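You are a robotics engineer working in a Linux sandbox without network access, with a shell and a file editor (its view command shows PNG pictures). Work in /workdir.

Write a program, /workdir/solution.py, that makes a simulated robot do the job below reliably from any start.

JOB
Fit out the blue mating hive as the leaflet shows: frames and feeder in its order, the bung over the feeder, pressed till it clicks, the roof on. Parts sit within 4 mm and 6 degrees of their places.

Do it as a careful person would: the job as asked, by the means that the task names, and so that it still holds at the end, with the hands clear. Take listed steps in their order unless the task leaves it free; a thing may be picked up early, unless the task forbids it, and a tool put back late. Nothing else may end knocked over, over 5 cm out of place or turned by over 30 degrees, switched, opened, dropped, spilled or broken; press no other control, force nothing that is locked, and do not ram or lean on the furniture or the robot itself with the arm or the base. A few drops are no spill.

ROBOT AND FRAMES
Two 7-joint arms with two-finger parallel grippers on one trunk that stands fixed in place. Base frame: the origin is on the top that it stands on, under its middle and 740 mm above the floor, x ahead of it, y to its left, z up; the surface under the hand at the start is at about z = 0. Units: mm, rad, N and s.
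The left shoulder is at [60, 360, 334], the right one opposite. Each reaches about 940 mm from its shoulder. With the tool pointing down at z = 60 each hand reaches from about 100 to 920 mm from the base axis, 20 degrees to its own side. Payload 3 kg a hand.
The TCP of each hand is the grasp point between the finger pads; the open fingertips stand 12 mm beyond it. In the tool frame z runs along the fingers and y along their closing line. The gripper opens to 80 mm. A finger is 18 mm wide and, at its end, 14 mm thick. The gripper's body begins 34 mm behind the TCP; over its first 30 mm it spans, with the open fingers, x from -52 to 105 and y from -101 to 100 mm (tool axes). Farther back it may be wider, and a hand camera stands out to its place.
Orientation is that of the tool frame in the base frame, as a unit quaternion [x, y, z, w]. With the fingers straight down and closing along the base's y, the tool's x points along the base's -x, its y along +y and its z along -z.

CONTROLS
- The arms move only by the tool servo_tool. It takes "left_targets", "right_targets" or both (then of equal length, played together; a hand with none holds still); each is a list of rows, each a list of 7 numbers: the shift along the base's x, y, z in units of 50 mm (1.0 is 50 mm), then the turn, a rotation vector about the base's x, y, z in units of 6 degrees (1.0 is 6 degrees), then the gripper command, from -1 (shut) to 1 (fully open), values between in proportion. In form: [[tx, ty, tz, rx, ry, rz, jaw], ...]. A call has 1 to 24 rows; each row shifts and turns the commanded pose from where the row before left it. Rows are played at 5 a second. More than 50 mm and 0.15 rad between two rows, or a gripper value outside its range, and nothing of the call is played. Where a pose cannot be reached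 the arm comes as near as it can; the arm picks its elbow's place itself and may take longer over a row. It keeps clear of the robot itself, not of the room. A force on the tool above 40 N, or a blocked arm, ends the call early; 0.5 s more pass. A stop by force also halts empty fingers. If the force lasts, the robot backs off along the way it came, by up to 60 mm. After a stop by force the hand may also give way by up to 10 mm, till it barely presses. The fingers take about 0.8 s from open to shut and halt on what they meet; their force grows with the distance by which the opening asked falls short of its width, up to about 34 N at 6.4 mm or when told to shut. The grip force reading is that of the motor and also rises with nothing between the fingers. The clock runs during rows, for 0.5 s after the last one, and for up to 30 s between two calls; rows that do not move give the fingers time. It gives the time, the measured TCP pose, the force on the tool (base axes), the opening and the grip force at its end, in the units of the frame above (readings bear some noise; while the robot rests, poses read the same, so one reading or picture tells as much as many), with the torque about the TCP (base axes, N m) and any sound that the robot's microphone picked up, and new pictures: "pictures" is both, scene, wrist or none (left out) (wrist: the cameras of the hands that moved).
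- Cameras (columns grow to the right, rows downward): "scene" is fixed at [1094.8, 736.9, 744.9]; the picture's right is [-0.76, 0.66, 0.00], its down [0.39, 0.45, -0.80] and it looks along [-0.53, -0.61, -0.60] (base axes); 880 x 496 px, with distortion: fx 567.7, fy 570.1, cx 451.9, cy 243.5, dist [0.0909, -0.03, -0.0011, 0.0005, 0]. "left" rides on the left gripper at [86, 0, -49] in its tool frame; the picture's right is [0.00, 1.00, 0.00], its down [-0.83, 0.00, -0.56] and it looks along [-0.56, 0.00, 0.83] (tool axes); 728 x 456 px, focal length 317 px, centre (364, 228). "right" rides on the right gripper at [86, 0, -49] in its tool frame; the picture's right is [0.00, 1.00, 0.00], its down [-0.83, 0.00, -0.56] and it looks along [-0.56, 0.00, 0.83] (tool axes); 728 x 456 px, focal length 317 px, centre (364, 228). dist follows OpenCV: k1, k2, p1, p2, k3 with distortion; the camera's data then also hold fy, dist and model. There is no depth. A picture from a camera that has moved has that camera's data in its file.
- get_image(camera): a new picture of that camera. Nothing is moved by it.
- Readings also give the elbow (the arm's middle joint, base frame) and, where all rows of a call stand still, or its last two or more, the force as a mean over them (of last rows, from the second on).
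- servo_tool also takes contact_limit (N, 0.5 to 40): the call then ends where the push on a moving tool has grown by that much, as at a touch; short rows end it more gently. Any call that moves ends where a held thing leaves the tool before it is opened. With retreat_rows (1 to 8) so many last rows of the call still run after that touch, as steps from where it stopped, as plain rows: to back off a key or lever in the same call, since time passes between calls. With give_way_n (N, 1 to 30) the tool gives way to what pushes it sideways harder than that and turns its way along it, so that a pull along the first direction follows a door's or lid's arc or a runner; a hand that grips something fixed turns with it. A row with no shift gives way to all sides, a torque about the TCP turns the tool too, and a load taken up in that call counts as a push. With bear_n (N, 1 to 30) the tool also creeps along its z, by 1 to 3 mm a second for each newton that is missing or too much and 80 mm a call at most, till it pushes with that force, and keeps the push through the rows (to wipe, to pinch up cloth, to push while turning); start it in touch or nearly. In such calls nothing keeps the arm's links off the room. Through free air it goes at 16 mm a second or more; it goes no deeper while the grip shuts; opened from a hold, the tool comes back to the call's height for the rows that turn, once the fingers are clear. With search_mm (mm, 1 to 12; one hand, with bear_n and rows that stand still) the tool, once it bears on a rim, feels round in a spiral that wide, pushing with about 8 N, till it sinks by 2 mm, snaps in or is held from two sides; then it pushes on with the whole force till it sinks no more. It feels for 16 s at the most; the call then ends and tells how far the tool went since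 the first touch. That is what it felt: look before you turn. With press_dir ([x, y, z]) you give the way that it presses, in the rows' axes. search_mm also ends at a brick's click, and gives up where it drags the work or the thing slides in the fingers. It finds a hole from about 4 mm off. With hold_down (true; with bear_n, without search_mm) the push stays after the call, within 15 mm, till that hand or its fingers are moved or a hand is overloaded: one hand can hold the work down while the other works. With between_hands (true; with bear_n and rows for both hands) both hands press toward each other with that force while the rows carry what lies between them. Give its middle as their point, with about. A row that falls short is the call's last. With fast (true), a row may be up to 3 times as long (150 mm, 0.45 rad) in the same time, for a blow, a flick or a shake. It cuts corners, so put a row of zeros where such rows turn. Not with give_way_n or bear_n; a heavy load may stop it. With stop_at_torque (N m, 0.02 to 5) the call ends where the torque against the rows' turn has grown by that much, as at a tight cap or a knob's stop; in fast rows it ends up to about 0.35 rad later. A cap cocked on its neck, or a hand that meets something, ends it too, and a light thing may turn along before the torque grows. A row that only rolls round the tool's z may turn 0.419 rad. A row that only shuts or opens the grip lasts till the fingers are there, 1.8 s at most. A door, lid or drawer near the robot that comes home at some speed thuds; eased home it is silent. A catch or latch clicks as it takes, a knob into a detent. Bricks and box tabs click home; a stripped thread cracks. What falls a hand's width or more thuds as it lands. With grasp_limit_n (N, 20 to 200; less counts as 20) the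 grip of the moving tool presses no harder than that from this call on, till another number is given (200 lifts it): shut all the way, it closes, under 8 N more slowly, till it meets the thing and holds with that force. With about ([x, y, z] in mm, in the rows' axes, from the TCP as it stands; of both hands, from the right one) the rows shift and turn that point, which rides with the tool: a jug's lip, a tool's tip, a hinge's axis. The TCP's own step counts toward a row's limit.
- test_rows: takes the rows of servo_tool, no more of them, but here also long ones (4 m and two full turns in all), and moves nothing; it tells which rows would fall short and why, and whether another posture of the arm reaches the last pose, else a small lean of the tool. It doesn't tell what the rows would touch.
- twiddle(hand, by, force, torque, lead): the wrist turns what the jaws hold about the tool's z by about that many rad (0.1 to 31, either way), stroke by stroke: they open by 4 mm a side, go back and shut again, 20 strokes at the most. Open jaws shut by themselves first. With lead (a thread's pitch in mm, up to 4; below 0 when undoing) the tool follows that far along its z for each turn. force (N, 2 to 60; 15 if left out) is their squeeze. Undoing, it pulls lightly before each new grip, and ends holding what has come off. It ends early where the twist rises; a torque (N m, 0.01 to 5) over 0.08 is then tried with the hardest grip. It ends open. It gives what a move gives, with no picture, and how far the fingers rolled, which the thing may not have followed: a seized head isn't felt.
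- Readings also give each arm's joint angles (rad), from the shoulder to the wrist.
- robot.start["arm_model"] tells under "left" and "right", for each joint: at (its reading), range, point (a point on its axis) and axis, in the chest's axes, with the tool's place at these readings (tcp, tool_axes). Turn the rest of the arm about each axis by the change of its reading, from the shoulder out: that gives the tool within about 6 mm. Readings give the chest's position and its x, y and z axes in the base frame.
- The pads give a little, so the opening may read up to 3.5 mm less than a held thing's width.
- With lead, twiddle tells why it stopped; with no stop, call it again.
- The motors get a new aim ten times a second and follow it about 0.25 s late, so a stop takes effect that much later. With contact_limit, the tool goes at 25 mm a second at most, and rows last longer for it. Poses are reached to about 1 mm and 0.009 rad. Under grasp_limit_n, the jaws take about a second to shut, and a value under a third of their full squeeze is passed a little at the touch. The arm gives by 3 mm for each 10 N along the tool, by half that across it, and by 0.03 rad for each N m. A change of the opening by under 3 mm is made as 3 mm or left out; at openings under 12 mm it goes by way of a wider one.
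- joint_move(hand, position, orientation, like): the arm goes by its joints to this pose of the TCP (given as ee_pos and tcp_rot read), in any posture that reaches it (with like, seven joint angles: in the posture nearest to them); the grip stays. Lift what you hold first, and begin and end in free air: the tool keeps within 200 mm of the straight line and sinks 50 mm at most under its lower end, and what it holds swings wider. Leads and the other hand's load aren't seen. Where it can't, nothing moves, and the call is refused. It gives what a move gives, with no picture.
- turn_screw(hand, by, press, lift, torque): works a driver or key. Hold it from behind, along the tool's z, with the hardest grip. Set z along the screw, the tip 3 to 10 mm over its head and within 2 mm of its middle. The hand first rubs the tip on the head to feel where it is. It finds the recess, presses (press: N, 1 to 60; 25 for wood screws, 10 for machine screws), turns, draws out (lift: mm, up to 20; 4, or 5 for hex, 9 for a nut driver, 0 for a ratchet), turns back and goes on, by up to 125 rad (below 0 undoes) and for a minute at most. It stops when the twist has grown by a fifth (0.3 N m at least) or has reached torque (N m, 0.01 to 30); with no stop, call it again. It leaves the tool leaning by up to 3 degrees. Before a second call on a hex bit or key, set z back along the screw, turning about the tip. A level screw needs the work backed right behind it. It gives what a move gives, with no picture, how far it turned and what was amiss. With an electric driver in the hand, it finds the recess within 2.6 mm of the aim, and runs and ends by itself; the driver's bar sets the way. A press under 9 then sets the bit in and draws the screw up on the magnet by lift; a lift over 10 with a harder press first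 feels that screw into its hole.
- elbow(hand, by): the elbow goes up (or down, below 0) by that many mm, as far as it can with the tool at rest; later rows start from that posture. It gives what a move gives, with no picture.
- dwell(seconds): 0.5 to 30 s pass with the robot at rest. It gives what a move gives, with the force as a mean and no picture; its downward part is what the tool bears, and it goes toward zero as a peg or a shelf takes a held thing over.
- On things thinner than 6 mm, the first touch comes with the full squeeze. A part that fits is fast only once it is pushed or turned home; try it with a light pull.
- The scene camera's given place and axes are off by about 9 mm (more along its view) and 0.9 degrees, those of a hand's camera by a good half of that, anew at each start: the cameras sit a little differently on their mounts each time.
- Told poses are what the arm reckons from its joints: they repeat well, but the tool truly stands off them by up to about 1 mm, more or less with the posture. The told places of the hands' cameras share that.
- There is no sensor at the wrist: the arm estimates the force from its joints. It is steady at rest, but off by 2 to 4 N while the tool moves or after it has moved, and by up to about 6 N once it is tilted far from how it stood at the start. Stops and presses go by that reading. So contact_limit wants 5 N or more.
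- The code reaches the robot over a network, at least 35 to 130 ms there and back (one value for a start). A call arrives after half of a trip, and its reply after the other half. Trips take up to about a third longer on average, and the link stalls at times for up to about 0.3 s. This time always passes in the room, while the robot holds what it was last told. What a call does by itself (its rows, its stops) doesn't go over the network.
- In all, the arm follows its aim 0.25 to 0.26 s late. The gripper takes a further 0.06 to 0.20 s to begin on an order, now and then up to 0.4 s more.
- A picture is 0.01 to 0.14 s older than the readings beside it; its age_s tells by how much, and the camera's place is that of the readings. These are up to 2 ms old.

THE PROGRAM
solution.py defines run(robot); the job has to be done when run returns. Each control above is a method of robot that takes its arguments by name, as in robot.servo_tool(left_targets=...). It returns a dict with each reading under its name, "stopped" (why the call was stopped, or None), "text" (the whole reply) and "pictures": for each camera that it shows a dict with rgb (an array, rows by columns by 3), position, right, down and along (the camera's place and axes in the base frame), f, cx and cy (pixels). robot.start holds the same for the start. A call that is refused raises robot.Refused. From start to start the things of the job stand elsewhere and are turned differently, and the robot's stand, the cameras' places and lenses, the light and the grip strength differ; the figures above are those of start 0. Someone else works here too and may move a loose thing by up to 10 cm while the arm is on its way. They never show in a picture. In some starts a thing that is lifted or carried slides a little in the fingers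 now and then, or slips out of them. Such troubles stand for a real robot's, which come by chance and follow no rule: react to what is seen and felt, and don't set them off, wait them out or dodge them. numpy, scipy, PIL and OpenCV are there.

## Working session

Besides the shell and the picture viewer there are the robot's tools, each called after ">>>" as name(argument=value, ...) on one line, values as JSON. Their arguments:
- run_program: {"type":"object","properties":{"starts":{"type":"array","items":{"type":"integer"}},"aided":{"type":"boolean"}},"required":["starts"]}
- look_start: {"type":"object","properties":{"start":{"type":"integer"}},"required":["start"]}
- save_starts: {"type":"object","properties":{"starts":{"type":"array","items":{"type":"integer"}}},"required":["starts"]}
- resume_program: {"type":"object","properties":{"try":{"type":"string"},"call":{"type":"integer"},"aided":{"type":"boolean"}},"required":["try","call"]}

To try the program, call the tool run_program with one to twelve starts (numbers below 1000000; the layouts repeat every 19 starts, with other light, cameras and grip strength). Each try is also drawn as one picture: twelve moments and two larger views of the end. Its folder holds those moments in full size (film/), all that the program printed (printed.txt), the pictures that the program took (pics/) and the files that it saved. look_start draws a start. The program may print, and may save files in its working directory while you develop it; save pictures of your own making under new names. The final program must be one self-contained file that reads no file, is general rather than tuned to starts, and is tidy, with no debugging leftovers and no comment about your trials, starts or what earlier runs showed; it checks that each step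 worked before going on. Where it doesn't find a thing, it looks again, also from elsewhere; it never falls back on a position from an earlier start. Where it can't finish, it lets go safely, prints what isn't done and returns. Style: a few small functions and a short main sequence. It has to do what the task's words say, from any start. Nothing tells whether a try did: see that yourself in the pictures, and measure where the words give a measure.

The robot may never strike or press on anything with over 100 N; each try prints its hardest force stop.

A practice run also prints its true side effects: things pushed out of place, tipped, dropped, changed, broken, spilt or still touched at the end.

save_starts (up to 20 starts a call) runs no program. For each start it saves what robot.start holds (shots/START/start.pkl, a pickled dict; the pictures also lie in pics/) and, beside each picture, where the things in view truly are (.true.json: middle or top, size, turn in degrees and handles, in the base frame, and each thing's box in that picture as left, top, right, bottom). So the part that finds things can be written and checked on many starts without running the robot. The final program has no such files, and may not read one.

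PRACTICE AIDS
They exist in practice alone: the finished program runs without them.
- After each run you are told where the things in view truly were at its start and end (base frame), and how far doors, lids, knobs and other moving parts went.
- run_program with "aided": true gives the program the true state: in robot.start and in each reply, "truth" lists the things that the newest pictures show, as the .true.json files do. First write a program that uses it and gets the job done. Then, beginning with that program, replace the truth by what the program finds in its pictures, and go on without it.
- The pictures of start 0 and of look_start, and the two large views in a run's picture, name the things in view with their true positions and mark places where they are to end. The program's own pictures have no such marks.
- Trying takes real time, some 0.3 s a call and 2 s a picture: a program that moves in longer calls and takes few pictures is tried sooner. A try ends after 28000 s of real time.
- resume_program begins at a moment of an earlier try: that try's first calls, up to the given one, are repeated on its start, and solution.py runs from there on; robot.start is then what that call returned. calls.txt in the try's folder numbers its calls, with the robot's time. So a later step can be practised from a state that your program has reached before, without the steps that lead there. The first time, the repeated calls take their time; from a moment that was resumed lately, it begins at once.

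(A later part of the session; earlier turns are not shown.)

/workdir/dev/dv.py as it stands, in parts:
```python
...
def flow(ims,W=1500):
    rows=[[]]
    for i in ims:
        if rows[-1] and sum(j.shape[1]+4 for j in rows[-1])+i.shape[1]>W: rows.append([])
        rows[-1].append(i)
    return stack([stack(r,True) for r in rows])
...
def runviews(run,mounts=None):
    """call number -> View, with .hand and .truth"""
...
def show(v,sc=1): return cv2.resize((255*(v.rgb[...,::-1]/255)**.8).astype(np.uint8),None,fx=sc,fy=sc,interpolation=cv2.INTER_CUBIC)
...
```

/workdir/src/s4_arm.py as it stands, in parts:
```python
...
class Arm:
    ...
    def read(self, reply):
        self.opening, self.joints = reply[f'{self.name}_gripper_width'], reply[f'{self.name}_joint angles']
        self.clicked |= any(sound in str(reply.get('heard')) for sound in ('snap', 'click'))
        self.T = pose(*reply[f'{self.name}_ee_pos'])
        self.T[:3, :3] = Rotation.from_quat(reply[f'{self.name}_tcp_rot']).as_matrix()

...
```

```bash
cd /workdir; cat dev/mock.py; cat dev/mockr.py; cat dev/mocks.sh; cat dev/build.py; cat dev/ed.py
```

```text
# kinematic mock of the robot, for logic checks only
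exec(open('/workdir/dev/dv.py').read())
cv2.setNumThreads(1)
BLUE,WOOD,DARK,WHITE=(110,145,165),(195,135,70),(25,22,20),(235,222,195)
def model(n):
    if n=='hive':
        S=[(b,BLUE) for b in [box(-134,134,-78,-69.3,12,157),box(-134,134,69.3,78,12,157),box(-134,-124.8,-78,78,12,157),box(124.8,134,-78,78,12,157)]]
        S+=[(b,(85,115,130)) for b in [box(-133,133,-77.9,-58,12,138),box(-133,133,58,77.9,12,138),box(-133,-118,-77,77,12,149),box(118,133,-77,77,12,149)]]
        S+=[(box(x+9.5,x+26.5 if x<90 else 120,*sorted((58.1*e,69*e)),130,149),(100,130,150)) for x in range(-126,91,36) for e in (-1,1)]
        return S+[(box(-130,130,-70,70,12.5,20),(90,80,70)),(box(-76.2,76.2,-78.05,-77,20.2,29.5),DARK),(box(34.6,105.8,-78.05,-77,44,61.6),DARK),(box(28.4,112,-95.5,-78,38,44),WOOD)]
    if n=='slide': return [(b,WHITE) for b in [prism(tongue(75.5,130,3.4,8),0,7.2),box(-40,40,-5,0,0,13),box(-6,6,-46,-5,0,21.5)]]
    if n=='block': return [(b,(180,62,44)) for b in [prism(tongue(35,19,2.6,3),9.5,13),prism(tongue(35,16.6,2.6,1),9.5,16),box(-35,10,0,18.5,0,9.5),box(26,35,0,18.5,0,9.5),box(-38.8,38.8,-4,0,9.5,20),box(-6,6,-28.8,-4,0,17.8)]]
    if n in('yellow','brown','green'):
        c=dict(yellow=(235,195,80),brown=(90,56,38),green=(75,130,60))[n]; t=11.8 if n=='green' else 8
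        return [(box(-9,9,-67,67,-10,0),c),(box(-t,t,-53,53,-94,-11.5 if t>8 else -10),tuple(.6*np.array(c)))]+[(box(-5.35,5.35,-19.8,19.8,-5,.05),(5,15,5))]*(t>8)
    if n=='crown':
        ring=[prism([a[:2],b[:2],d[:2],c[:2]],0,8) for (a,b),(c,d) in zip(loop(circle(90,13),0),loop(circle(90,25),0))]
        return [(b,WOOD) for b in ring+[box(*xs,-68.5,68.5,0,8) for xs in ((-124,-43),(-29,76),(104,124))]+[box(-124,124,*ys,0,8) for ys in ((-68.5,-17.5),(17.5,68.5))]]+[(box(11.3,25.8,-34,34,8,28),(170,112,58))]
    if n=='cage': return [(b,(225,105,35)) for b in [box(-6.5,6.5,-17,17,0,52.5),box(-11,11,-22,22,52.5,55.4),box(-6.2,6.2,-16,16,55.4,72)]]
    if n=='bung': return [(cone(8,20,17,17),(85,52,33)),(cone(20,22,17,15.7),(85,52,33)),(cone(0,8,11,12.5),(150,95,50))]
    if n=='stand': return [(b+[40,0,0],c) for b,c in [(box(-35,35,-24,24,0,66),(180,112,55)),(box(-120,40,-28,28,10,18),(150,95,48)),(box(-135,135,-190,35,0,10),(85,82,62)),(box(-17.5,17.5,-7,7,65,66.05),DARK)]]
    if n=='roof': return [(prism([(-92,22),(92,22),(92,24),(0,57),(-92,24)],-146,146,YZ),(135,118,92)),(box(-60,60,-7.7,7.7,54,78),WOOD),(box(-140,140,-86,86,0,22),BLUE)]
    if n=='rack': return [(box(-142,102,55,71,-116,-10),(160,100,50)),(box(-142,102,-71,-55,-116,-10),(160,100,50))]
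    if n=='leaflet': return [(prism([(-96,0),(96,0),(70,265)],-210,210,YZ),WHITE)]
    if n=='mat': return [(box(-140,140,-80,80,0,10),(85,82,62))]
    if n=='finger': return [(box(-9,9,0,14,-3,12),(30,28,26)),(prism([(0,-3),(14,-3),(29,-30),(4,-30)],-11,11,YZ),(170,160,150))]
class Obj:
    def __init__(s,n,T):
        s.n,s.T,s.host=n,T,None; s.solids=[(b.reshape(-1,3),np.unique(ConvexHull(b.reshape(-1,3)).equations.round(6),axis=0),np.array(c,np.float32)) for b,c in model(n)]
    def depth(s,P):
        L=apply(inv(s.T),P).T; return max(-(p[:,:3]@L+p[:,3:]).max(0).min() for _,p,_ in s.solids)
U,Vv=np.meshgrid((np.arange(728)-363.5)/317,(np.arange(456)-227.5)/317); RAY=np.dstack([U,Vv,np.ones_like(U)]).astype(np.float32)
def render(objs,eye,rng):
    d=RAY@eye[2,:3].astype(np.float32); Z=np.where(d<-1e-3,-eye[2,3]/np.minimum(d,-1e-3),1e5).astype(np.float32); im=np.empty((456,728,3),np.float32); im[:]=(170,122,68)
    for o in objs:
        E=inv(o.T)@eye
        for c,p,col in o.solids:
            q=apply(inv(E),c)
            if (q[:,2]<5).all(): continue
            if (q[:,2]<5).any(): a,b=np.array([0,0]),np.array([728,456])
            else:
                px=q[:,:2]/q[:,2:]*317+(363.5,227.5); a=np.maximum(px.min(0)-1,0).astype(int); b=np.minimum(px.max(0)+2,(728,456)).astype(int)
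            if (b<=a).any(): continue
            sl=np.s_[a[1]:b[1],a[0]:b[0]]; R=RAY[sl]; n=(p[:,:3]@E[:3,:3]).astype(np.float32); off=(p[:,:3]@E[:3,3]+p[:,3]).astype(np.float32)
            ent=np.zeros(R.shape[:2],np.float32); lv=np.full(R.shape[:2],1e9,np.float32); face=np.zeros(R.shape[:2],np.int8)
            for k in range(len(p)):
                s=R[0,:,0]*n[k,0]+(R[:,0,1]*n[k,1]+n[k,2]+1e-9)[:,None]; s[s==0]=1e-9; t=-off[k]/s
                m=(s<0)&(t>ent); ent[m]=t[m]; face[m]=k; lv=np.where(s>0,np.minimum(lv,t),lv)
            m=(ent<lv)&(ent<Z[sl])&(ent>1); N=p[:,:3]@o.T[:3,:3].T; sh=(.68+.32*N@[.25,.35,.9]).astype(np.float32)
            Z[sl][m]=ent[m]; im[sl][m]=col*sh[face[m]][:,None]
    return (cv2.GaussianBlur(im,(0,0),.8)+rng.normal(0,1.5,im.shape).astype(np.float32)).clip(0,255).astype(np.uint8)
HANDLE=dict(hive=((0,68,125),20),slide=((0,-30,12),12),block=((0,-19,10),12),yellow=((0,0,-4),18),brown=((0,0,-4),18),green=((0,0,-4),18),crown=((18.5,0,20),14.5),cage=((0,0,65),12.4),bung=((0,0,16),34),roof=((0,0,68),15.5))
class Mock:
    class Refused(Exception): pass
    def __init__(s,start,hook=None):
        s.rng=np.random.default_rng(start); d=pickle.load(open(f'/workdir/shots/{start%19}/start.pkl','rb')); s.t=0; s.calls=0; s.pics=0; s.hook=hook; s.notes=[]
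        s.objs=[Obj(n,T) for n,T in truth(start)]; s.by={o.n:o for o in s.objs}
        s.objs+=[Obj('rack',s.by['green'].T.copy()),Obj('mat',pose(595,s.by['slide'].T[1,3]+90,0,90)),Obj('mat',s.by['crown'].T@pose(-30,10,-10))]; s.objs+=[Obj('leaflet',pose(219,s.by['stand'].T[1,3]-45,0,90))]; s.fing=[Obj('finger',np.eye(4)) for _ in range(2)]
        s.A={}
        for h,side in (('left',1),('right',-1)):
            s.A[h]=dict(side=side,cmd=tool(*d[h+'_ee_pos']),T=tool(*d[h+'_ee_pos']),w=80.,load=None,yaw=0.,mount=CAMERA@twist(s.rng.normal(0,1,6)*[3,3,8,.35,.35,.35]))
        s.start=s.reply(None); s.start['pictures']={h:s.picture(h,False) for h in s.A}
    def note(s,*a):
        t=' '.join(map(str,a))
        if not s.notes or s.notes[-1]!=t: s.notes.append(t); print('   MOCK t=%.0f'%s.t,t)
    def picture(s,h,draw=True):
        a=s.A[h]; E=a['T']@CAMERA
        for f,turn in zip(s.fing,(0,180)): f.T=a['T']@pose(yaw=turn)@pose(y=a['w']/2)
        s.last=render(s.objs+s.fing,a['T']@a['mount'],s.rng) if draw else None
        return dict(rgb=s.last,position=E[:3,3],right=E[:3,0],down=E[:3,1],along=E[:3,2],f=317.,cx=364.,cy=228.)
    def get_image(s,camera): s.t+=.1; s.pics+=1; return dict(pictures={camera:s.picture(camera)})
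    def reply(s,stopped,text=''):
        r=dict(stopped=stopped,text=text,time_s=s.t,heard=text or None)
        for h,a in s.A.items():
            b=np.degrees(np.arctan2(a['T'][1,3]-360*a['side'],a['T'][0,3]-60))
            r.update({h+'_ee_pos':a['T'][:3,3].round(1),h+'_tcp_rot':Rotation.from_matrix(a['T'][:3,:3]).as_quat().round(3),h+'_gripper_width':a['w']-(.5 if a['load'] else 0),h+'_force':[0,0,0],h+'_ft_torque':[0,0,0],h+'_grip_force':0,h+'_joint angles':[0]*6+[a['side']*np.radians(a['yaw']-b)]})
        return r
    def moveobj(s,o,T):
        D=T@inv(o.T); o.T=T
        for q in s.objs:
            if q.host is o: s.moveobj(q,D@q.T)
    def seats(s,o):
        H,C=s.by['hive'],s.by['crown']
        if o.n in('yellow','brown','green'): return H,[pose(x,0,150,y) for x in range(-90,91,36) for y in (0,180)]
        return dict(slide=(H,[pose(0,-78,21.3)]),block=(H,[pose(70.2,-78,44.8)]),crown=(H,[pose(z=150)]),cage=(C,[pose(-36,0,-44.5,y) for y in (0,180)]),bung=(C,[pose(90)]),roof=(H,[pose(z=146,yaw=y) for y in (0,180)]),hive=(H,[]))[o.n]
    def release(s,o):
        H,S=s.seats(o)
        for seat in S:
            e=untwist(inv(H.T@seat)@o.T)
            if norm(e[:3])<17 and (norm(e[3:])<6 or o.n=='bung'):
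                s.note('seat',o.n,seat[0,3],e.round(1)); o.host=H; o.T=H.T@seat@pose(y=min(0,e[1]) if o.n in('slide','block') else 0); return
        z=FLOOR[o.n] if o.n not in('yellow','brown','green','bung','cage') else o.T[2,3]
        if o.n=='block' and s.by['crown'].depth(apply(o.T,[[0,0,0]])*[1,1,0]+[0,0,14])>0: z=18
        s.note('down',o.n,o.T[:3,3].round(0),round(heading(o.T)),'drop %.1f'%(o.T[2,3]-z)); s.moveobj(o,pose(*o.T[:2,3],z,heading(o.T)))
    def servo_tool(s,left_targets=None,right_targets=None,fast=False,contact_limit=None,bear_n=None,search_mm=None,**kw):
        h='left' if left_targets else 'right'; a=s.A[h]; rows=left_targets or right_targets; s.calls+=1; s.t+=.6; assert len(rows)<=24; json.dumps(rows); stopped=None
        for r in rows:
            r=np.array(r); k=3 if fast else 1; assert norm(r[:3])<=k and norm(r[3:6])*6<=8.59*k and abs(r[6])<=1,r
            T=a['cmd'].copy(); T[:3,3]+=r[:3]*50; T[:3,:3]=twist(np.r_[0,0,0,r[3:6]*6])[:3,:3]@T[:3,:3]; a['cmd']=T
            s.t+=max(.2,norm(r[:3])*2 if contact_limit else 0); old=a['T']
            if norm(r[:6])>1e-6: a['T']=T@twist(s.rng.normal(0,1,6)*[.15,.15,.15,.05,.05,.05])
            a['yaw']+=wrap(tool_angles(T)[0]-a['yaw']); sh=np.array([60,360*a['side'],334]); rel=a['side']*(a['yaw']-np.degrees(np.arctan2(T[1,3]-sh[1],T[0,3]-60)))
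            x,y,z=apply(inv(T),sh); span=np.hypot(np.hypot(x,y)-88,z+207)
            if not -209<rel<119: s.note('!!wrist',h,round(rel,-1))
            if not 180<span<715: s.note('!!reach',h,round(span,-1))
            if norm(T[:3,3]-s.A['left' if h=='right' else 'right']['T'][:3,3])<330: s.note('!!arms near')
            if a['load']:
                o=a['load']; s.moveobj(o,a['T']@a['grip']); P=apply(o.T,SH[o.n].points); H,S=s.seats(o)
                for q in s.objs:
                    if q is not o and q.host is not o and q.depth(P)>2.5 and not any(norm(apply(inv(H.T@seat),o.T[:3,3])[[0,2] if o.n in('slide','block') else [0,1]])<3 for seat in S) and not(q.n=='stand' and o.n=='cage'): s.note('!!load hits',o.n,q.n)
            w=(r[6]+1)*40
            if abs(w-a['w'])>.5 and (w>a['w'] or not a['load']):
                if norm(r[:6])<1e-6: s.t+=.5
                if a['load']: o=a['load']; a['load']=None; s.release(o)
                elif w<a['w']:
                    for o in s.objs:
                        if o.n in HANDLE:
                            c,wd=HANDLE[o.n]; p=apply(inv(a['T'])@o.T,c)
                            if abs(p[0])<15 and abs(p[1])<(a['w']-wd)/2+.1 and -6<p[2]<14 and w<wd:
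                                G=inv(a['T'])@o.T; ax=G[:3,1 if o.n in('hive','roof') else 0]; ax=ax*np.sign(ax[1])
                                F=pose(*p)@(twist(np.r_[0,0,0,np.degrees(np.cross(ax,[0,1,0]))]) if o.n!='bung' else np.eye(4))@pose(*-p)
                                a['grip']=pose(y=-p[1])@F@G; a['load']=o; o.host=None; w=wd; s.note('grip',h,o.n,p.round(1),tool_angles(T).round(0)); break
                a['w']=w
            P=np.vstack([apply(a['T'],np.vstack([HAND.points,finger_points(a['w'])])),Arm.wrist(type('A',(),dict(shoulder=sh)),a['T'])])
            if P[:,2].min()<3: s.note('!!table')
            for q in s.objs:
                if q is not a['load'] and (dq:=q.depth(P))>0:
                    if q.n in('slide','block') and q.host and a['w']<1:
                        while q.depth(P)>0 and apply(inv(q.host.T),q.T[:3,3])[1]<-78: q.T=q.T@pose(y=.2)
                    elif dq>.7: s.note('!!hand hits',q.n)
            if s.hook and (stopped:=s.hook(s,a)): break
        return s.reply(stopped,'a click' if bear_n and bear_n>20 else '')
    def joint_move(s,**k): s.t+=1.5; return s.reply(None)
    def dwell(s,seconds): s.t+=seconds; return s.reply(None)
if __name__=='__main__':
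    for st in map(int,sys.argv[1:]):
        print('== start',st); m=Mock(st); t=time.time(); run(m)
        print('END',st,'sim %.0f calls %d pics %d real %.0f'%(m.t,m.calls,m.pics,time.time()-t),'seated',sum(o.host is not None for o in m.objs),'warn',sum('!!' in n for n in m.notes)); cv2.imwrite('/workdir/v/mock.png',m.last[...,::-1])
# the mock on made-up layouts
import sys; args=sys.argv[1:]; sys.argv=sys.argv[:1]
exec(open('/workdir/dev/mock.py').read().split("if __name__")[0])
def hull(o,T,grow=0,skip=()):
    P=np.vstack([apply(T,c)[:,:2] for k,(c,_,_) in enumerate(o.solids) if k not in skip])
    P=(P[:,None]+grow*np.array(circle(0,1))[None]).reshape(-1,2)
    return cv2.convexHull(P.astype(np.float32))
def shuffle(m,rng):
    moved=[]
    for n,prob,dx,dy in (('hive',.8,(-100,20),(-50,60)),('slide',.6,(-25,35),(-30,30)),('block',.6,(-50,60),(-30,40)),('crown',.5,(-40,15),(-50,100)),('cage',.6,(-40,40),(-100,40)),('roof',.7,(-50,60),(-40,40))):
        o=m.by[n]
        if rng.random()>prob or (n=='cage' and o.T[2,3]>10.5 and m.by['stand'].depth(o.T[None,:3,3]+[0,0,20])>0): continue
        mid=SH[n].middle*[1,1,0]; c=apply(o.T,mid)
        for _ in range(300):
            T=pose(c[0]+rng.uniform(*dx),c[1]+rng.uniform(*dy),o.T[2,3],rng.uniform(-180,180))@pose(*-mid); x=apply(T,mid)[0]
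            if x>680 or x<300: continue
            others=[hull(q,q.T,0,(2,) if q.n=='stand' and n!='hive' else ()) for q in m.objs if q is not o and q.n not in ('bung',) and (n=='hive' or q.n!='mat')]
            if all(cv2.intersectConvexConvex(hull(o,T,12),h)[0]<1 for h in others): o.T=T; moved.append(f'{n} {apply(T,mid)[:2].round()} {heading(T):.0f}'); break
    return moved
if __name__=='__main__':
  for st in map(int,args):
    m=Mock(st); print('== layout',st,st%19,shuffle(m,np.random.default_rng(st+1000)),flush=True); t=time.time(); run(m)
    print('END',st,'sim %.0f calls %d pics %d real %.0f'%(m.t,m.calls,m.pics,time.time()-t),'seated',sum(o.host is not None for o in m.objs),'warn',sum('!!' in n for n in m.notes),flush=True)
#!/bin/bash
cd /workdir; export OMP_NUM_THREADS=1; a=("$@"); n=$(( (${#a[@]}+1)/2 ))
(timeout 570 python3 dev/mock.py ${a[@]:0:$n} > v/m1.txt 2>&1 &  timeout 570 python3 dev/mock.py ${a[@]:$n} > v/m2.txt 2>&1; wait); cat v/m1.txt v/m2.txt | grep -v -e ' grip ' -e ' seat ' -e ' down ' -e '== start' | cut -c1-130
# python3 dev/build.py [final | only=<layout>:<i,j,..>;... | state=<file>]
import sys,glob,base64,pickle
src=''.join(open(f).read() for f in sorted(glob.glob('/workdir/src/s[1-9]*.py')))
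if 'final' not in sys.argv:
    cfg=''
    for a in sys.argv[1:]:
        k,v=a.split('=',1)
        if k=='only':
            for item in v.split(';'):
                l,ids=item.split(':'); key=0 if l=='*' else round(pickle.load(open(f'/workdir/shots/{l}/start.pkl','rb'))['left_ee_pos'][1])
                cfg+=f"DEV['ONLY'][{key}]={[int(i) for i in ids.split(',') if i]}\n"
        if k=='drop': cfg+=f"DEV['DROP']=[{v}]\n"
        if k in('cycles','rows'): cfg+=f"DEV['{k.upper()}']={v}\n"
        if k=='seed': cfg+=f"DEV['SEED']={v}\n"
        if k=='repeat': cfg+=f"DEV['REPEAT'],DEV['ERR']={v}\n"
        if k=='state': cfg+=f"DEV['STATE']={base64.b64encode(open(v,'rb').read())!r}\n"
    src+=open('/workdir/dev/hook.py').read().replace('#DEVCONFIG\n',cfg)
open('/workdir/solution.py','w').write(src); compile(src,'s','exec'); print(len(src.splitlines()),'lines')
class Ed:
    def __init__(s,p): s.p='/workdir/'+p; s.s=open(s.p).read()
    def rep(s,a,b):
        assert s.s.count(a)==1,(s.s.count(a),a); s.s=s.s.replace(a,b); return s.save()
    def between(s,a,b,new):
        i=s.s.index(a); j=s.s.index(b,i) if b else len(s.s); s.s=s.s[:i]+new+s.s[j:]; return s.save()
    def save(s): open(s.p,'w').write(s.s); return s
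G,P,S,A,J=[Ed('src/'+f) for f in ('s1_geom.py','s2_parts.py','s3_see.py','s4_arm.py','s5_job.py')]
```

```bash
cd /workdir; cat v/t76.py; python3 v/t76.py; cat shots/0/pics/*scene*.true.json | head -c 5000
```

```text
import json,pickle,numpy as np
names=['hive body','floor slide','entrance block','frame feeder','crown board','queen cage','cork bung','hive roof','left hive board','front hive board','right hive board','hive leaflet']
for l in range(19):
    T={}
    for c in ('scene','left','right'):
        for t in json.load(open(f'shots/{l}/pics/000_{c}.true.json'))['things']: T[t['name']]=t
    y0=pickle.load(open(f'shots/{l}/start.pkl','rb'))['left_ee_pos'][1]
    print(f'{l:2d}',' | '.join('%3d %4d %4d'%(*T[n]['centre'][:2],T[n]['yaw']) if n in T else ' '*13 for n in names))
 0 410   -4   90 | 612  -42  -97 | 620  115    1 | 425  334   98 | 601  441   90 | 628 -197 -175 | 488 -191   90 | 536 -438  -76 |               | 600    2   90 | 517  326   98 |              
 1 392  190   92 | 591  166   -6 | 610  308   84 | 391  553   87 | 570  524   87 | 632   -1 -128 | 473  -29   96 | 571 -252  139 | 524 -132   96 | 595  211   84 | 480  529   87 |              
 2 416  -93   90 | 612 -145    2 | 612   -1   92 | 393  247   92 | 602  291   98 | 649 -331   85 | 486 -342   96 | 494 -543   94 | 536 -445   96 | 611  -99   92 | 484  230   92 |              
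 3 401  215   90 | 598  139 -175 | 602  287   90 | 392  541  108 | 569  578  108 | 621  -26   69 | 458  -45  101 | 527 -187 -169 | 519 -143  101 | 597  189   90 | 483  550  108 |              
 4 383  235   88 | 639  157  107 | 605  312   92 | 390  541   91 | 546  569  -87 | 598 -153  -56 | 439  -51   94 | 444 -260   94 | 486 -156   94 | 604  214   92 | 480  522   91 |              
 5 307  277  179 | 580  168  -10 | 647  302 -157 | 401  544   90 | 603  520   96 | 568  -49   93 | 478  -54   93 | 526 -203 -177 | 523 -159   93 | 588  213   80 | 491  523   90 |              
 6 412  247   88 | 608  133    2 | 629  294  -12 | 394  589   95 | 575  585   95 | 579  -30   95 | 489  -37   95 | 596 -260  128 | 537 -142   95 |               | 486  577   95 | 219  -68   88
 7 389  218   91 | 619  130   96 | 671  277 -124 | 417  533  101 | 598  547  101 | 638 -107  -90 | 487  -61   80 | 519 -253  -24 | 508 -174   80 | 599  193   85 | 509  530  101 |              
 8 371  250   92 | 572  193   -3 | 651  331   83 | 353  632   84 | 530  592   84 | 604   15   36 | 451   -5   92 | 487 -213  122 | 495 -112   92 | 575  239   87 | 440  602   84 |              
 9 397  239   86 | 597  101 -176 | 645  265  160 | 419  551   89 | 598  528   89 | 613  -69  -14 | 434  -76  100 | 557 -217 -172 | 492 -176  100 | 598  168   91 | 508  529   89 |              
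10 396  236   88 | 613  128    3 | 610  272   93 | 413  558   91 | 593  542   91 | 627  -17   17 | 457  -31   93 | 594 -216  -85 | 503 -137   93 | 610  174   93 | 503  540   91 |              
11 404   12   91 | 615  -55    1 | 617   89   91 | 402  378   75 | 571  313   75 | 644 -215  -75 | 473 -242   91 | 474 -453  -78 |               | 614   -9   91 | 484  336   75 |              
12 404  231   89 | 600  156    0 | 605  300   90 | 444  544   90 | 624  523   90 | 662   17 -134 | 496   -2   88 | 567 -197   94 | 532 -111   88 | 600  202   90 |               | 215  -85   89
13 389  241   89 | 588  121   -5 | 605  264   85 | 314  651   70 | 514  592 -114 | 641  -28   16 | 458  -54   90 | 546 -259   82 | 498 -162   90 | 591  167   85 | 391  601   70 |              
14 395  238   91 | 610  171    7 | 598  314   97 | 394  560  100 | 575  571  100 | 643   21   85 | 480   11   88 | 507 -225 -109 | 517  -98   88 |               | 486  556  100 | 219  -86   91
15 320  279  -18 | 588  171   -1 | 675  328    7 | 384  581   94 | 544  636   94 | 651  -33  175 | 499  -45   87 | 525 -257  -61 | 533 -155   87 | 588  217   89 | 476  568   94 |              
16 397  -12   93 | 593  -41   -4 | 609  102   86 | 388  362   97 | 591  372   89 | 583 -245   84 | 493 -235   84 | 517 -391  174 |               | 596    5   86 | 479  354   97 |              
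17 393  -21   93 | 614  -56    2 | 614   88   92 | 403  395   84 | 603  400   78 | 641 -244 -159 | 477 -261   91 | 521 -411 -179 |               | 612  -10   92 | 490  366   84 |              
18 331  277  169 | 616  138  -83 | 556  279 -107 | 405  574  101 | 585  590  101 | 549  -37   92 | 459  -40   92 | 564 -202  176 | 504 -147   92 | 593  178   91 | 497  572  101 |              
{"time_s": 0.0, "things": [{"name": "hive body", "centre": [410.0, -4.0, 79.0], "size": [268.0, 174.0, 157.0], "yaw": 90.0, "tilt": 0, "foot_top_z": [0.0, 157.0], "box": [394, 153, 540, 292]}, {"name": "floor slide", "centre": [612.0, -42.0, 21.0], "size": [151.0, 176.0, 22.0], "yaw": -97.0, "tilt": 0, "foot_top_z": [10.0, 32.0], "box": [319, 249, 413, 314]}, {"name": "entrance block", "centre": [620.0, 115.0, 20.0], "size": [78.0, 49.0, 20.0], "yaw": 1.0, "tilt": 0, "foot_top_z": [10.0, 30.0], "box": [403, 304, 442, 336]}, {"name": "yellow wax frame", "centre": [431.0, 294.0, 69.0], "size": [18.0, 134.0, 94.0], "yaw": 98.0, "tilt": 0, "foot_top_z": [22.0, 116.0], "box": [542, 260, 593, 338]}, {"name": "brown comb frame", "centre": [441.0, 215.0, 69.0], "size": [18.0, 134.0, 94.0], "yaw": 98.0, "tilt": 0, "foot_top_z": [22.0, 116.0], "box": [503, 243, 555, 317]}, {"name": "brown comb frame", "centre": [420.0, 374.0, 69.0], "size": [18.0, 134.0, 94.0], "yaw": 98.0, "tilt": 0, "foot_top_z": [22.0, 116.0], "box": [582, 280, 635, 361]}, {"name": "yellow wax frame", "centre": [414.0, 413.0, 69.0], "size": [18.0, 134.0, 94.0], "yaw": 98.0, "tilt": 0, "foot_top_z": [22.0, 116.0], "box": [603, 289, 657, 372]}, {"name": "yellow wax frame", "centre": [436.0, 255.0, 69.0], "size": [18.0, 134.0, 94.0], "yaw": 98.0, "tilt": 0, "foot_top_z": [22.0, 116.0], "box": [521, 252, 573, 327]}, {"name": "frame feeder",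 "centre": [425.0, 334.0, 69.0], "size": [24.0, 134.0, 94.0], "yaw": 98.0, "tilt": 0, "foot_top_z": [22.0, 116.0], "box": [559, 270, 613, 350]}, {"name": "crown board", "centre": [601.0, 441.0, 24.0], "size": [248.0, 137.0, 28.0], "yaw": 90.0, "tilt": 0, "foot_top_z": [10.0, 38.0], "box": [474, 356, 664, 500]}, {"name": "queen cage", "centre": [628.0, -197.0, 46.0], "size": [22.0, 44.0, 72.0], "yaw": -175.0, "tilt": 0, "foot_top_z": [10.0, 82.0], "box": [313, 214, 334, 250]}, {"name": "hive roof", "centre": [536.0, -438.0, 49.0], "size": [292.0, 184.0, 78.0], "yaw": -76.0, "tilt": 0, "foot_top_z": [10.0, 88.0], "box": [237, 150, 376, 219]}, {"name": "cork bung", "centre": [488.0, -191.0, 32.0], "size": [34.0, 34.0, 22.0], "yaw": 90.0, "tilt": 0, "foot_top_z": [21.0, 43.0], "box": [373, 208, 388, 222]}, {"name": "right hive board", "centre": [517.0, 326.0, 54.0], "size": [260.0, 336.0, 108.0], "yaw": 98.0, "tilt": 0, "foot_top_z": [0.0, 108.0], "box": [421, 243, 666, 477]}, {"name": "front hive board", "centre": [600.0, 2.0, 5.0], "size": [280.0, 160.0, 10.0], "yaw": 90.0, "tilt": 0, "foot_top_z": [0.0, 10.0], "box": [321, 240, 469, 348]}, {"name": "stone dish", "centre": [420.0, 750.0, 146.0], "size": [110.0, 105.0, 51.0], "yaw": 166.0, "tilt": 0, "foot_top_z": [120.0, 171.0], "box": [834, 395, 916, 488]}]}
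```

View /workdir/shots/15/pics/000_scene.png

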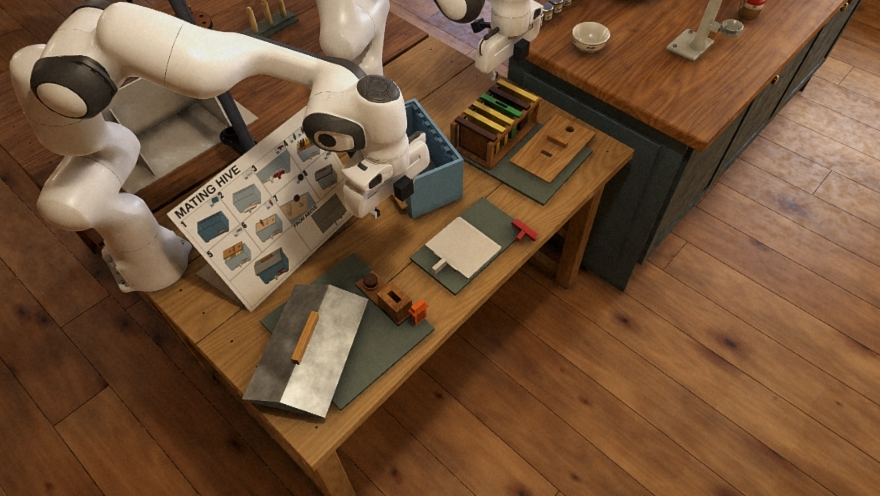

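```bash
cd /workdir; cat dev/dv.py; cat dev/hook.py; ls runs | tail -30
```

```text
# dev helpers on top of the solution's source parts
import sys,json,glob,pickle,time,os
for _f in sorted(glob.glob('/workdir/src/s[1-9]*.py')): exec(compile(open(_f).read(),_f,'exec'))
np.set_printoptions(suppress=True,linewidth=200,precision=2)
def loadpic(f):
    j=json.load(open(f[:-4]+'.json')); j['rgb']=cv2.imread(f)[...,::-1]; return j
CAMERA=pose(86,0,-49,90,0,-34.3)
def mkview(j,mount=np.eye(4),opening=80):
    told=pose(*j['position']); told[:3,:3]=Rotation.from_matrix(np.array([j['right'],j['down'],j['along']]).T).as_matrix()
    return View(j,told@inv(CAMERA),CAMERA@mount,opening)
def loadviews(run,mounts=None,opening=80,first=False):
    V={}
    for f in sorted(glob.glob(f'{run}/pics/*.png')):
        n,h=f.split('/')[-1][:-4].split('_')
        if h=='scene' or (n=='000' and not first): continue
        v=mkview(loadpic(f),mounts[h] if mounts else np.eye(4),opening); v.hand=h; V[int(n),h[0]]=v
    return V
def mounts0():
    cal=pickle.load(open('/workdir/runs/003_start0/cal.pkl','rb'))
    return {h:twist(np.r_[x[:3],np.degrees(x[3:6])]) for h,x in cal.items()}
def untwist(T): return step_between(np.eye(4),T)
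def draw(v,items,crop=True,sc=2,eye=None,blockers=(),r=1):
    eye=v.eye if eye is None else eye
    im=cv2.resize((255*(v.rgb[...,::-1]/255)**.7).astype(np.uint8),None,fx=sc,fy=sc,interpolation=cv2.INTER_CUBIC); A=[np.zeros((0,2))]
    for k,(sh,T) in enumerate(items):
        i,px,n,o=visible_edges(v,eye,sh,T,[*items[:k],*items[k+1:],*blockers]); A.append(px)
        for p in px: cv2.circle(im,tuple(((p+.5)*sc*16-8).astype(int)),int(16*r),[(255,255,0),(255,0,255),(0,255,0)][k%3],-1,cv2.LINE_AA,4)
    A=np.vstack(A)
    if crop and len(A):
        a=np.maximum(A.min(0)-12,0)*sc; b=(A.max(0)+12)*sc; im=im[int(a[1]):int(b[1]),int(a[0]):int(b[0])]
    return im
def stack(ims,horiz=False):
    if horiz: return stack([i.transpose(1,0,2) for i in ims]).transpose(1,0,2)
    w=max(i.shape[1] for i in ims)
    return np.vstack([np.pad(i,((0,4),(0,w-i.shape[1]),(0,0))) for i in ims])
def flow(ims,W=1500):
    rows=[[]]
    for i in ims:
        if rows[-1] and sum(j.shape[1]+4 for j in rows[-1])+i.shape[1]>W: rows.append([])
        rows[-1].append(i)
    return stack([stack(r,True) for r in rows])
def ortho(v,T,ex,ey,o,xr,yr,sc,grid=10,eye=None):
    X,Y=np.meshgrid(np.arange(xr[0],xr[1],1/sc),np.arange(yr[1],yr[0],-1/sc))
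    uv=v.project(apply(T,np.array(o)+X[...,None]*np.array(ex)+Y[...,None]*np.array(ey)),v.eye if eye is None else eye).astype(np.float32)
    im=cv2.remap(np.ascontiguousarray(v.rgb[...,::-1]),uv[...,0],uv[...,1],cv2.INTER_CUBIC).clip(0,255)
    im=(255*(im/255.)**.7).astype(np.uint8); g=im.copy()
    for x in range(int(np.ceil(xr[0]/grid))*grid,int(xr[1]),grid):
        c=int(round((x-xr[0])*sc)); cv2.line(g,(c,0),(c,im.shape[0]),(0,255,255),1)
        if sc*grid>35 or x%(2*grid)==0:
            for q in (im,g): cv2.putText(q,str(x),(c+1,10),0,.35,(0,255,0),1)
    for y in range(int(np.ceil(yr[0]/grid))*grid,int(yr[1]),grid):
        c=int(round((yr[1]-y)*sc)); cv2.line(g,(0,c),(im.shape[1],c),(0,255,255),1)
        for q in (im,g): cv2.putText(q,str(y),(0,c-1),0,.35,(0,255,0),1)
    return cv2.addWeighted(im,.72,g,.28,0)
EX,EY,EZ=np.eye(3)
def truth(start):
    """true poses (my origins) of a layout"""
    T={}
    for c in ('scene','left','right'):
        for t in json.load(open(f'/workdir/shots/{start%19}/pics/000_{c}.true.json'))['things']:
            T[t['name'],tuple(t['centre'])]=t
    out=[]
    for (n,c),t in T.items():
        P=pose(c[0],c[1],t['foot_top_z'][0],t['yaw'])
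        if n=='hive body': out.append(('hive',P@pose(y=9)))
        elif n=='floor slide': out.append(('slide',P@pose(y=-42)))
        elif n=='entrance block': out.append(('block',pose(c[0],c[1],10,t['yaw'])@pose(y=5)))
        elif 'frame' in n: out.append(({'y':'yellow','b':'brown','f':'green'}[n[0]],raised(P,94)))
        elif n=='crown board': out.append(('crown',P))
        elif n=='queen cage': out.append(('cage',P))
        elif n=='cork bung': out+=[('bung',P),('stand',pose(c[0],c[1],0,t['yaw']-90)@pose(50))]
        elif n=='hive roof': out.append(('roof',pose(c[0],c[1],10,t['yaw'])))
    return out
SH=dict(hive=hive_shape(),slide=SLIDE,block=BLOCK,yellow=frame_shape('yellow'),brown=frame_shape('brown'),green=frame_shape('green'),crown=crown_shape(),cage=CAGE,bung=BUNG,stand=STAND,roof=roof_shape())
def loadsets():
    out=[]
    for st,k,rgb,T,eye in pickle.load(open('/workdir/v/sets.pkl','rb')):
        out.append((st,k,View(dict(rgb=rgb,f=317,cx=364,cy=228),T,inv(T)@eye,80)))
    return out
TURN=dict(hive=180,slide=360,block=360,yellow=180,brown=180,green=180,crown=360,cage=180,bung=1,stand=360,roof=180)
FLOOR=dict(hive=0,slide=10,block=10,yellow=116,brown=116,green=116,crown=10,cage=11,bung=21,stand=0,roof=10)
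import zlib
def readlog(run):
    f=open(sorted(glob.glob(f'/workdir/runs/{run}*/log.pkl'),key=len)[0],'rb'); L=[]
    while True:
        try: L.append(pickle.load(f))
        except EOFError: return L
def runviews(run,mounts=None):
    """call number -> View, with .hand and .truth"""
    d=sorted(glob.glob(f'/workdir/runs/{run}*'),key=len)[0]; L=readlog(run); V={}
    if mounts is None:
        S=pickle.load(open(sorted(glob.glob(d+'/state_*.pkl'))[0],'rb')); mounts=dict(zip(('left','right'),[m for m,_ in S['arms']]))
    pics={}
    for f in glob.glob(d+'/pics/*.png'):
        im=np.ascontiguousarray(cv2.imread(f)[...,::-1]); pics[zlib.crc32(im.tobytes())]=im
    for n,(name,args,r) in enumerate(L):
        if name!='get_image': last=r; continue
        h=args['camera']; p=dict(r['pictures'][h]); p['rgb']=pics[p['rgb']]
        T=pose(*last[h+'_ee_pos']); T[:3,:3]=Rotation.from_quat(last[h+'_tcp_rot']).as_matrix()
        v=V[n]=View(p,T,mounts[h],last[h+'_gripper_width']); v.hand=h; v.truth=r.get('truth')
    return V
def loadkit(f):
    S=pickle.load(open(glob.glob('/workdir/runs/'+f)[0],'rb')); k=Kit()
    while len(k.things)<len(S['things']): k.things.append(Thing('rack',RACK_BAY,0,180))
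    for t,(l,p) in zip(k.things,S['things']): t.local,t.parent=l,None if p is None else k.things[p]
    return k
def P6(T): return np.r_[T[:3,3],Rotation.from_matrix(T[:3,:3]).as_euler('ZYX',degrees=True)].round(1)
def show(v,sc=1): return cv2.resize((255*(v.rgb[...,::-1]/255)**.8).astype(np.uint8),None,fx=sc,fy=sc,interpolation=cv2.INTER_CUBIC)
def overviews():
    out=[(st,[v for s,k,v in loadsets() if s==st and k[0]==1]) for st in (5,15,2,10,13,9)]
    for r in sorted(glob.glob('/workdir/runs/*/state_*.pkl')):
        d=r.split('/')[-2]
        if d not in [o[-1] for o in out if len(o)>2]:
            V=runviews(d)
            if 2 in V and 4 in V: out.append((int(d.split('start')[1]),[V[2],V[4]],d))
    return [o[:2] for o in out]
class Replay:
    class Refused(Exception): pass
    def __init__(s,run):
        d=sorted(glob.glob(f'/workdir/runs/{run}*'),key=len)[0]; s.L=readlog(run); s.n=0; s.pics={}
        for f in glob.glob(d+'/pics/*.png'):
            im=np.ascontiguousarray(cv2.imread(f)[...,::-1]); s.pics[zlib.crc32(im.tobytes())]=im
        s.start=s.L[0][2]
    def __getattr__(s,name):
        def call(**a):
            s.n+=1; nm,args,r=s.L[s.n]
            if nm!=name: raise EOFError(f'replay diverged at {s.n}')
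            return {**r,'pictures':{c:{**p,'rgb':s.pics[p['rgb']]} for c,p in r['pictures'].items()}}
        return call


# ================================================================ DEV ONLY
import pickle, sys, time, zlib, traceback, base64
np.set_printoptions(suppress=True, linewidth=200, precision=1, floatmode='fixed')
DEV = dict(ONLY={}, STATE=None, TRIES=2)
#DEVCONFIG
TR = open('trace.txt', 'w', buffering=1)
def tr(*a): print(*a, file=TR)
def P6(T): return np.r_[T[:3, 3], Rotation.from_matrix(T[:3, :3]).as_euler('ZYX', degrees=True)]
class Recorder:
    def __init__(s, robot):
        s.robot, s.start, s.Refused, s.n, s.t, s.truth = robot, robot.start, robot.Refused, 0, 0, None
        s.f = open('log.pkl', 'wb'); s.dump('start', {}, robot.start)
    def dump(s, name, args, r):
        q = dict(r); q['pictures'] = {c: {**p, 'rgb': zlib.crc32(np.ascontiguousarray(p['rgb']).tobytes())} for c, p in (r.get('pictures') or {}).items()}
        pickle.dump((name, args, q), s.f); s.f.flush()
    def __getattr__(s, name):
        def call(**args):
            names = [f.name for f in traceback.extract_stack()]
            if name == 'servo_tool' and DEV.get('NOW') and 'insert' in names and 'travel' in names:
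                key = [k for k in args if k.endswith('_targets')][0]; rows = [list(r) for r in args[key]]; w = DEV.pop('NOW')
                k = int(RNG.integers(0, min(DEV.get('ROWS', 4), max(1, len(rows) - 2)))); tr(f'    DROP at row {k} of {len(rows)}')
                rows = rows[:k + 3]
                for r in rows[k:]: r[6] = min(1., (w + 14) / 40 - 1)
                r = s.robot.servo_tool(**{key: rows}); s.n += 1; s.dump(name, {key: rows}, r)
                args = {key: [[0, 0, 0, 0, 0, 0, -1.]]}
            r = getattr(s.robot, name)(**args); s.n += 1; s.dump(name, args, r)
            st = '>'.join(f.name for f in traceback.extract_stack()[:-1] if f.name not in ('run', 'attempt', 'install', 'play', 'follow', '<module>', 'look', 'main', 'dev_run') and f.filename == run.__code__.co_filename)
            if name == 'get_image':
                tr(f'#{s.n} {st} PIC {args["camera"]}'); s.truth = r.get('truth')
            else:
                s.t = r['time_s']; hs = [h for h in ('left', 'right') if args.get(h + '_targets') or args.get('hand') == h] or ['left']
                for h in hs:
                    T = pose(*r[h + '_ee_pos']); T[:3, :3] = Rotation.from_quat(r[h + '_tcp_rot']).as_matrix()
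                    o = {k: v for k, v in args.items() if not k.endswith('_targets') and v}
                    extra = {k: v for k, v in r.items() if not k.startswith(('stops so', 'stopped in', 'left', 'right', 'chest', 'pictures', 'text', 'time_s', 'truth', 'taken')) and v is not None}
                    tr(f'#{s.n} t{s.t:.0f} {st} {h[0]}{len(args.get(h + "_targets", []))}', o or '', np.r_[T[:3, 3], tool_angles(T)], 'F', np.array(r[h + '_force']), 'w', r[h + '_gripper_width'], extra or '')
            return r
        return call
_fit = fit
def fit(views, guesses, *a, **k):
    before = [g.T for g in guesses]; out = _fit(views, guesses, *a, **k); who = sys._getframe(1).f_code.co_name
    if who not in ('rate', 'trial', 'measure'):
        for g, B in zip(guesses, before): tr(f'    {who} {g.shape.colour} {g.found}/{g.sought}', P6(g.T), 'moved', step_between(np.eye(4), inv(B) @ g.T))
        if len(guesses) == 2: tr('    rel', P6(inv(guesses[1].T) @ guesses[0].T))
    return out
_put = Thing.put
def put(s, T, parent=None):
    who = sys._getframe(1).f_code.co_name; _put(s, T, parent)
    L = sys._getframe(1).f_locals
    if who in ('find', 'track_down', 'confirm', 'refresh', 'calibrate') and parent is None: tr(f'    put {who} {s.name}', P6(T), 'mark %.2f' % L.get('mark', L.get('support', 0)))
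Thing.put = put
_attempt = attempt
def state(bench):
    k = bench.kit; idx = lambda p: None if p is None else p.name if isinstance(p, Arm) else k.things.index(p)
    return dict(arms=[(a.mount, a.jaw) for a in bench.arms], things=[(t.local, idx(t.parent)) for t in k.things], homes=[getattr(t, 'home', None) for t in k.things], mat=k.mat)
def restore(bench, S):
    k = bench.kit
    for a, (m, j) in zip(bench.arms, S['arms']): a.mount, a.jaw, a.slack = m, j, (.5, .15)
    while len(k.things) < len(S['things']): k.things.append(Thing('rack', RACK_BAY, 0, 180))
    for t, (l, p) in zip(k.things, S['things']): t.local, t.parent = l, None if p is None else k.things[p]
    for t, h in zip(k.things, S['homes']): t.home = h
    k.mat = S['mat'] if 'mat' in S else apply(k.slide.home, SLIDE.middle)[:2]
    for t in k.things:
        if t.parent is not None: t.floor = t.host.floor + t.seat[2, 3]; t.shape = t.fitted or t.shape
def attempt(bench, part):
    R = bench.arms[0].robot; i = bench.kit.parts.index(part)
    only = DEV['ONLY'].get(round(R.start['left_ee_pos'][1]), DEV['ONLY'].get(0))
    if only is not None and i not in only: return
    pickle.dump(state(bench), open(f'state_{i}_{R.n}.pkl', 'wb')); tr(f'=== {i} {part.name} from call {R.n}')
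    cycles = DEV.get('CYCLES', 1) if i in DEV.get('DROP', ()) else 0; orig = part.T
    try:
        for c in range(cycles):
            DEV['NOW'] = part.handles[0].width; DEV['BACK'] = (bench, orig) if c < cycles - 1 else None; tr(f'--- cycle {c}')
            try: _attempt(bench, part); print('OK')
            except Cycle: print('ok')
        if not cycles: _attempt(bench, part)
    except Setback as e:
        if 'DROP' not in DEV: raise
        print('FAILED', e); put_back(bench); part.astray = False
    finally: DEV['BACK'] = None; DEV.pop('NOW', 0); print(f'{i}@{R.t:.0f}', end=' ')
class Cycle(Exception): pass
_print = print
def print(*a, **k):
    if 'DROP' in DEV and a and 'file' not in k and str(a[0]).startswith('Trying again'): tr('    !! ' + a[0]); return _print(a[0].split(', as ')[1].replace('the ', '').replace('entrance ', '').replace('queen ', '')[:-1] + ';', end=' ')
    _print(*a, **k)
_insert, _line_up = insert, line_up
def insert(kit, arm, part, seat):
    global line_up
    rng = np.random.default_rng(1); R = arm.robot
    if DEV.get('BACK') and not DEV.get('NOW'):
        arm.travel(part.outside(seat, part.stops[0]) @ inv(part.local), kit); _line_up(kit, arm, part); bench, orig = DEV['BACK']
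        set_down(bench, arm, part, min((orig @ pose(yaw=y) for y in range(0, 360, max(part.turn, 30))), key=lambda T: -arm.ease(T @ inv(part.local)))); raise Cycle
    def line_up(kit, arm, part):
        ok = _line_up(kit, arm, part); e = rng.normal(0, 1, 3) * DEV['ERR']; count[0] += 1
        if ok: part.host.put(part.host.T @ pose(e[0], e[1], 0, .4 * e[2]), part.host.parent); tr('    ERR', e)
        return ok
    for k in range(DEV.get('REPEAT', 0)):
        count = [0]
        try: _insert(kit, arm, part, seat); print(f'{count[0] - 1}({part.distance(seat):.1f})', end=' ')
        except Setback: print('X', end=' '); continue
        arm.move(raised(arm.T, part.stops[0] - part.distance(seat)), 15)
    line_up = _line_up; _insert(kit, arm, part, seat)
_run = run
def run(robot):
    global survey
    if DEV['STATE']:
        S = pickle.loads(base64.b64decode(DEV['STATE'])); survey = lambda bench: restore(bench, S)
        robot.start['pictures'] = {h: dict(position=[0, 0, 0], right=[1, 0, 0], down=[0, 1, 0], along=[0, 0, 1], rgb=np.zeros(1)) for h in ('left', 'right')}
    global RNG; RNG = np.random.default_rng(int(robot.start['pictures']['left']['rgb'].sum()) + DEV.get('SEED', 0))
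    _run(Recorder(robot))
020_start87
020_start88
020_start91
020_start94
021_start100
021_start105
021_start110
021_start113
021_start89
021_start90
021_start92
021_start93
021_start95
021_start96
021_start97
021_start98
022_start101
022_start102
022_start103
022_start104
022_start106
022_start107
022_start108
022_start109
022_start114
022_start119
022_start129
022_start99
023_start11
023_start15
```

```bash
cd /workdir; cat > v/t80.py <<'E'
exec(open('/workdir/dev/dv.py').read())
ims=[]
for r in ('022_start129','022_start106','022_start102'):
    V=runviews(r); ks=sorted(V)[:2]
    ims+=[show(V[k]) for k in ks]
cv2.imwrite('v/a.png',flow(ims,1500))
E
python3 v/t80.py; grep -h -o "hive leaflet[^;]*" runs/022*/*.txt | head
```

```text
(no output)
```

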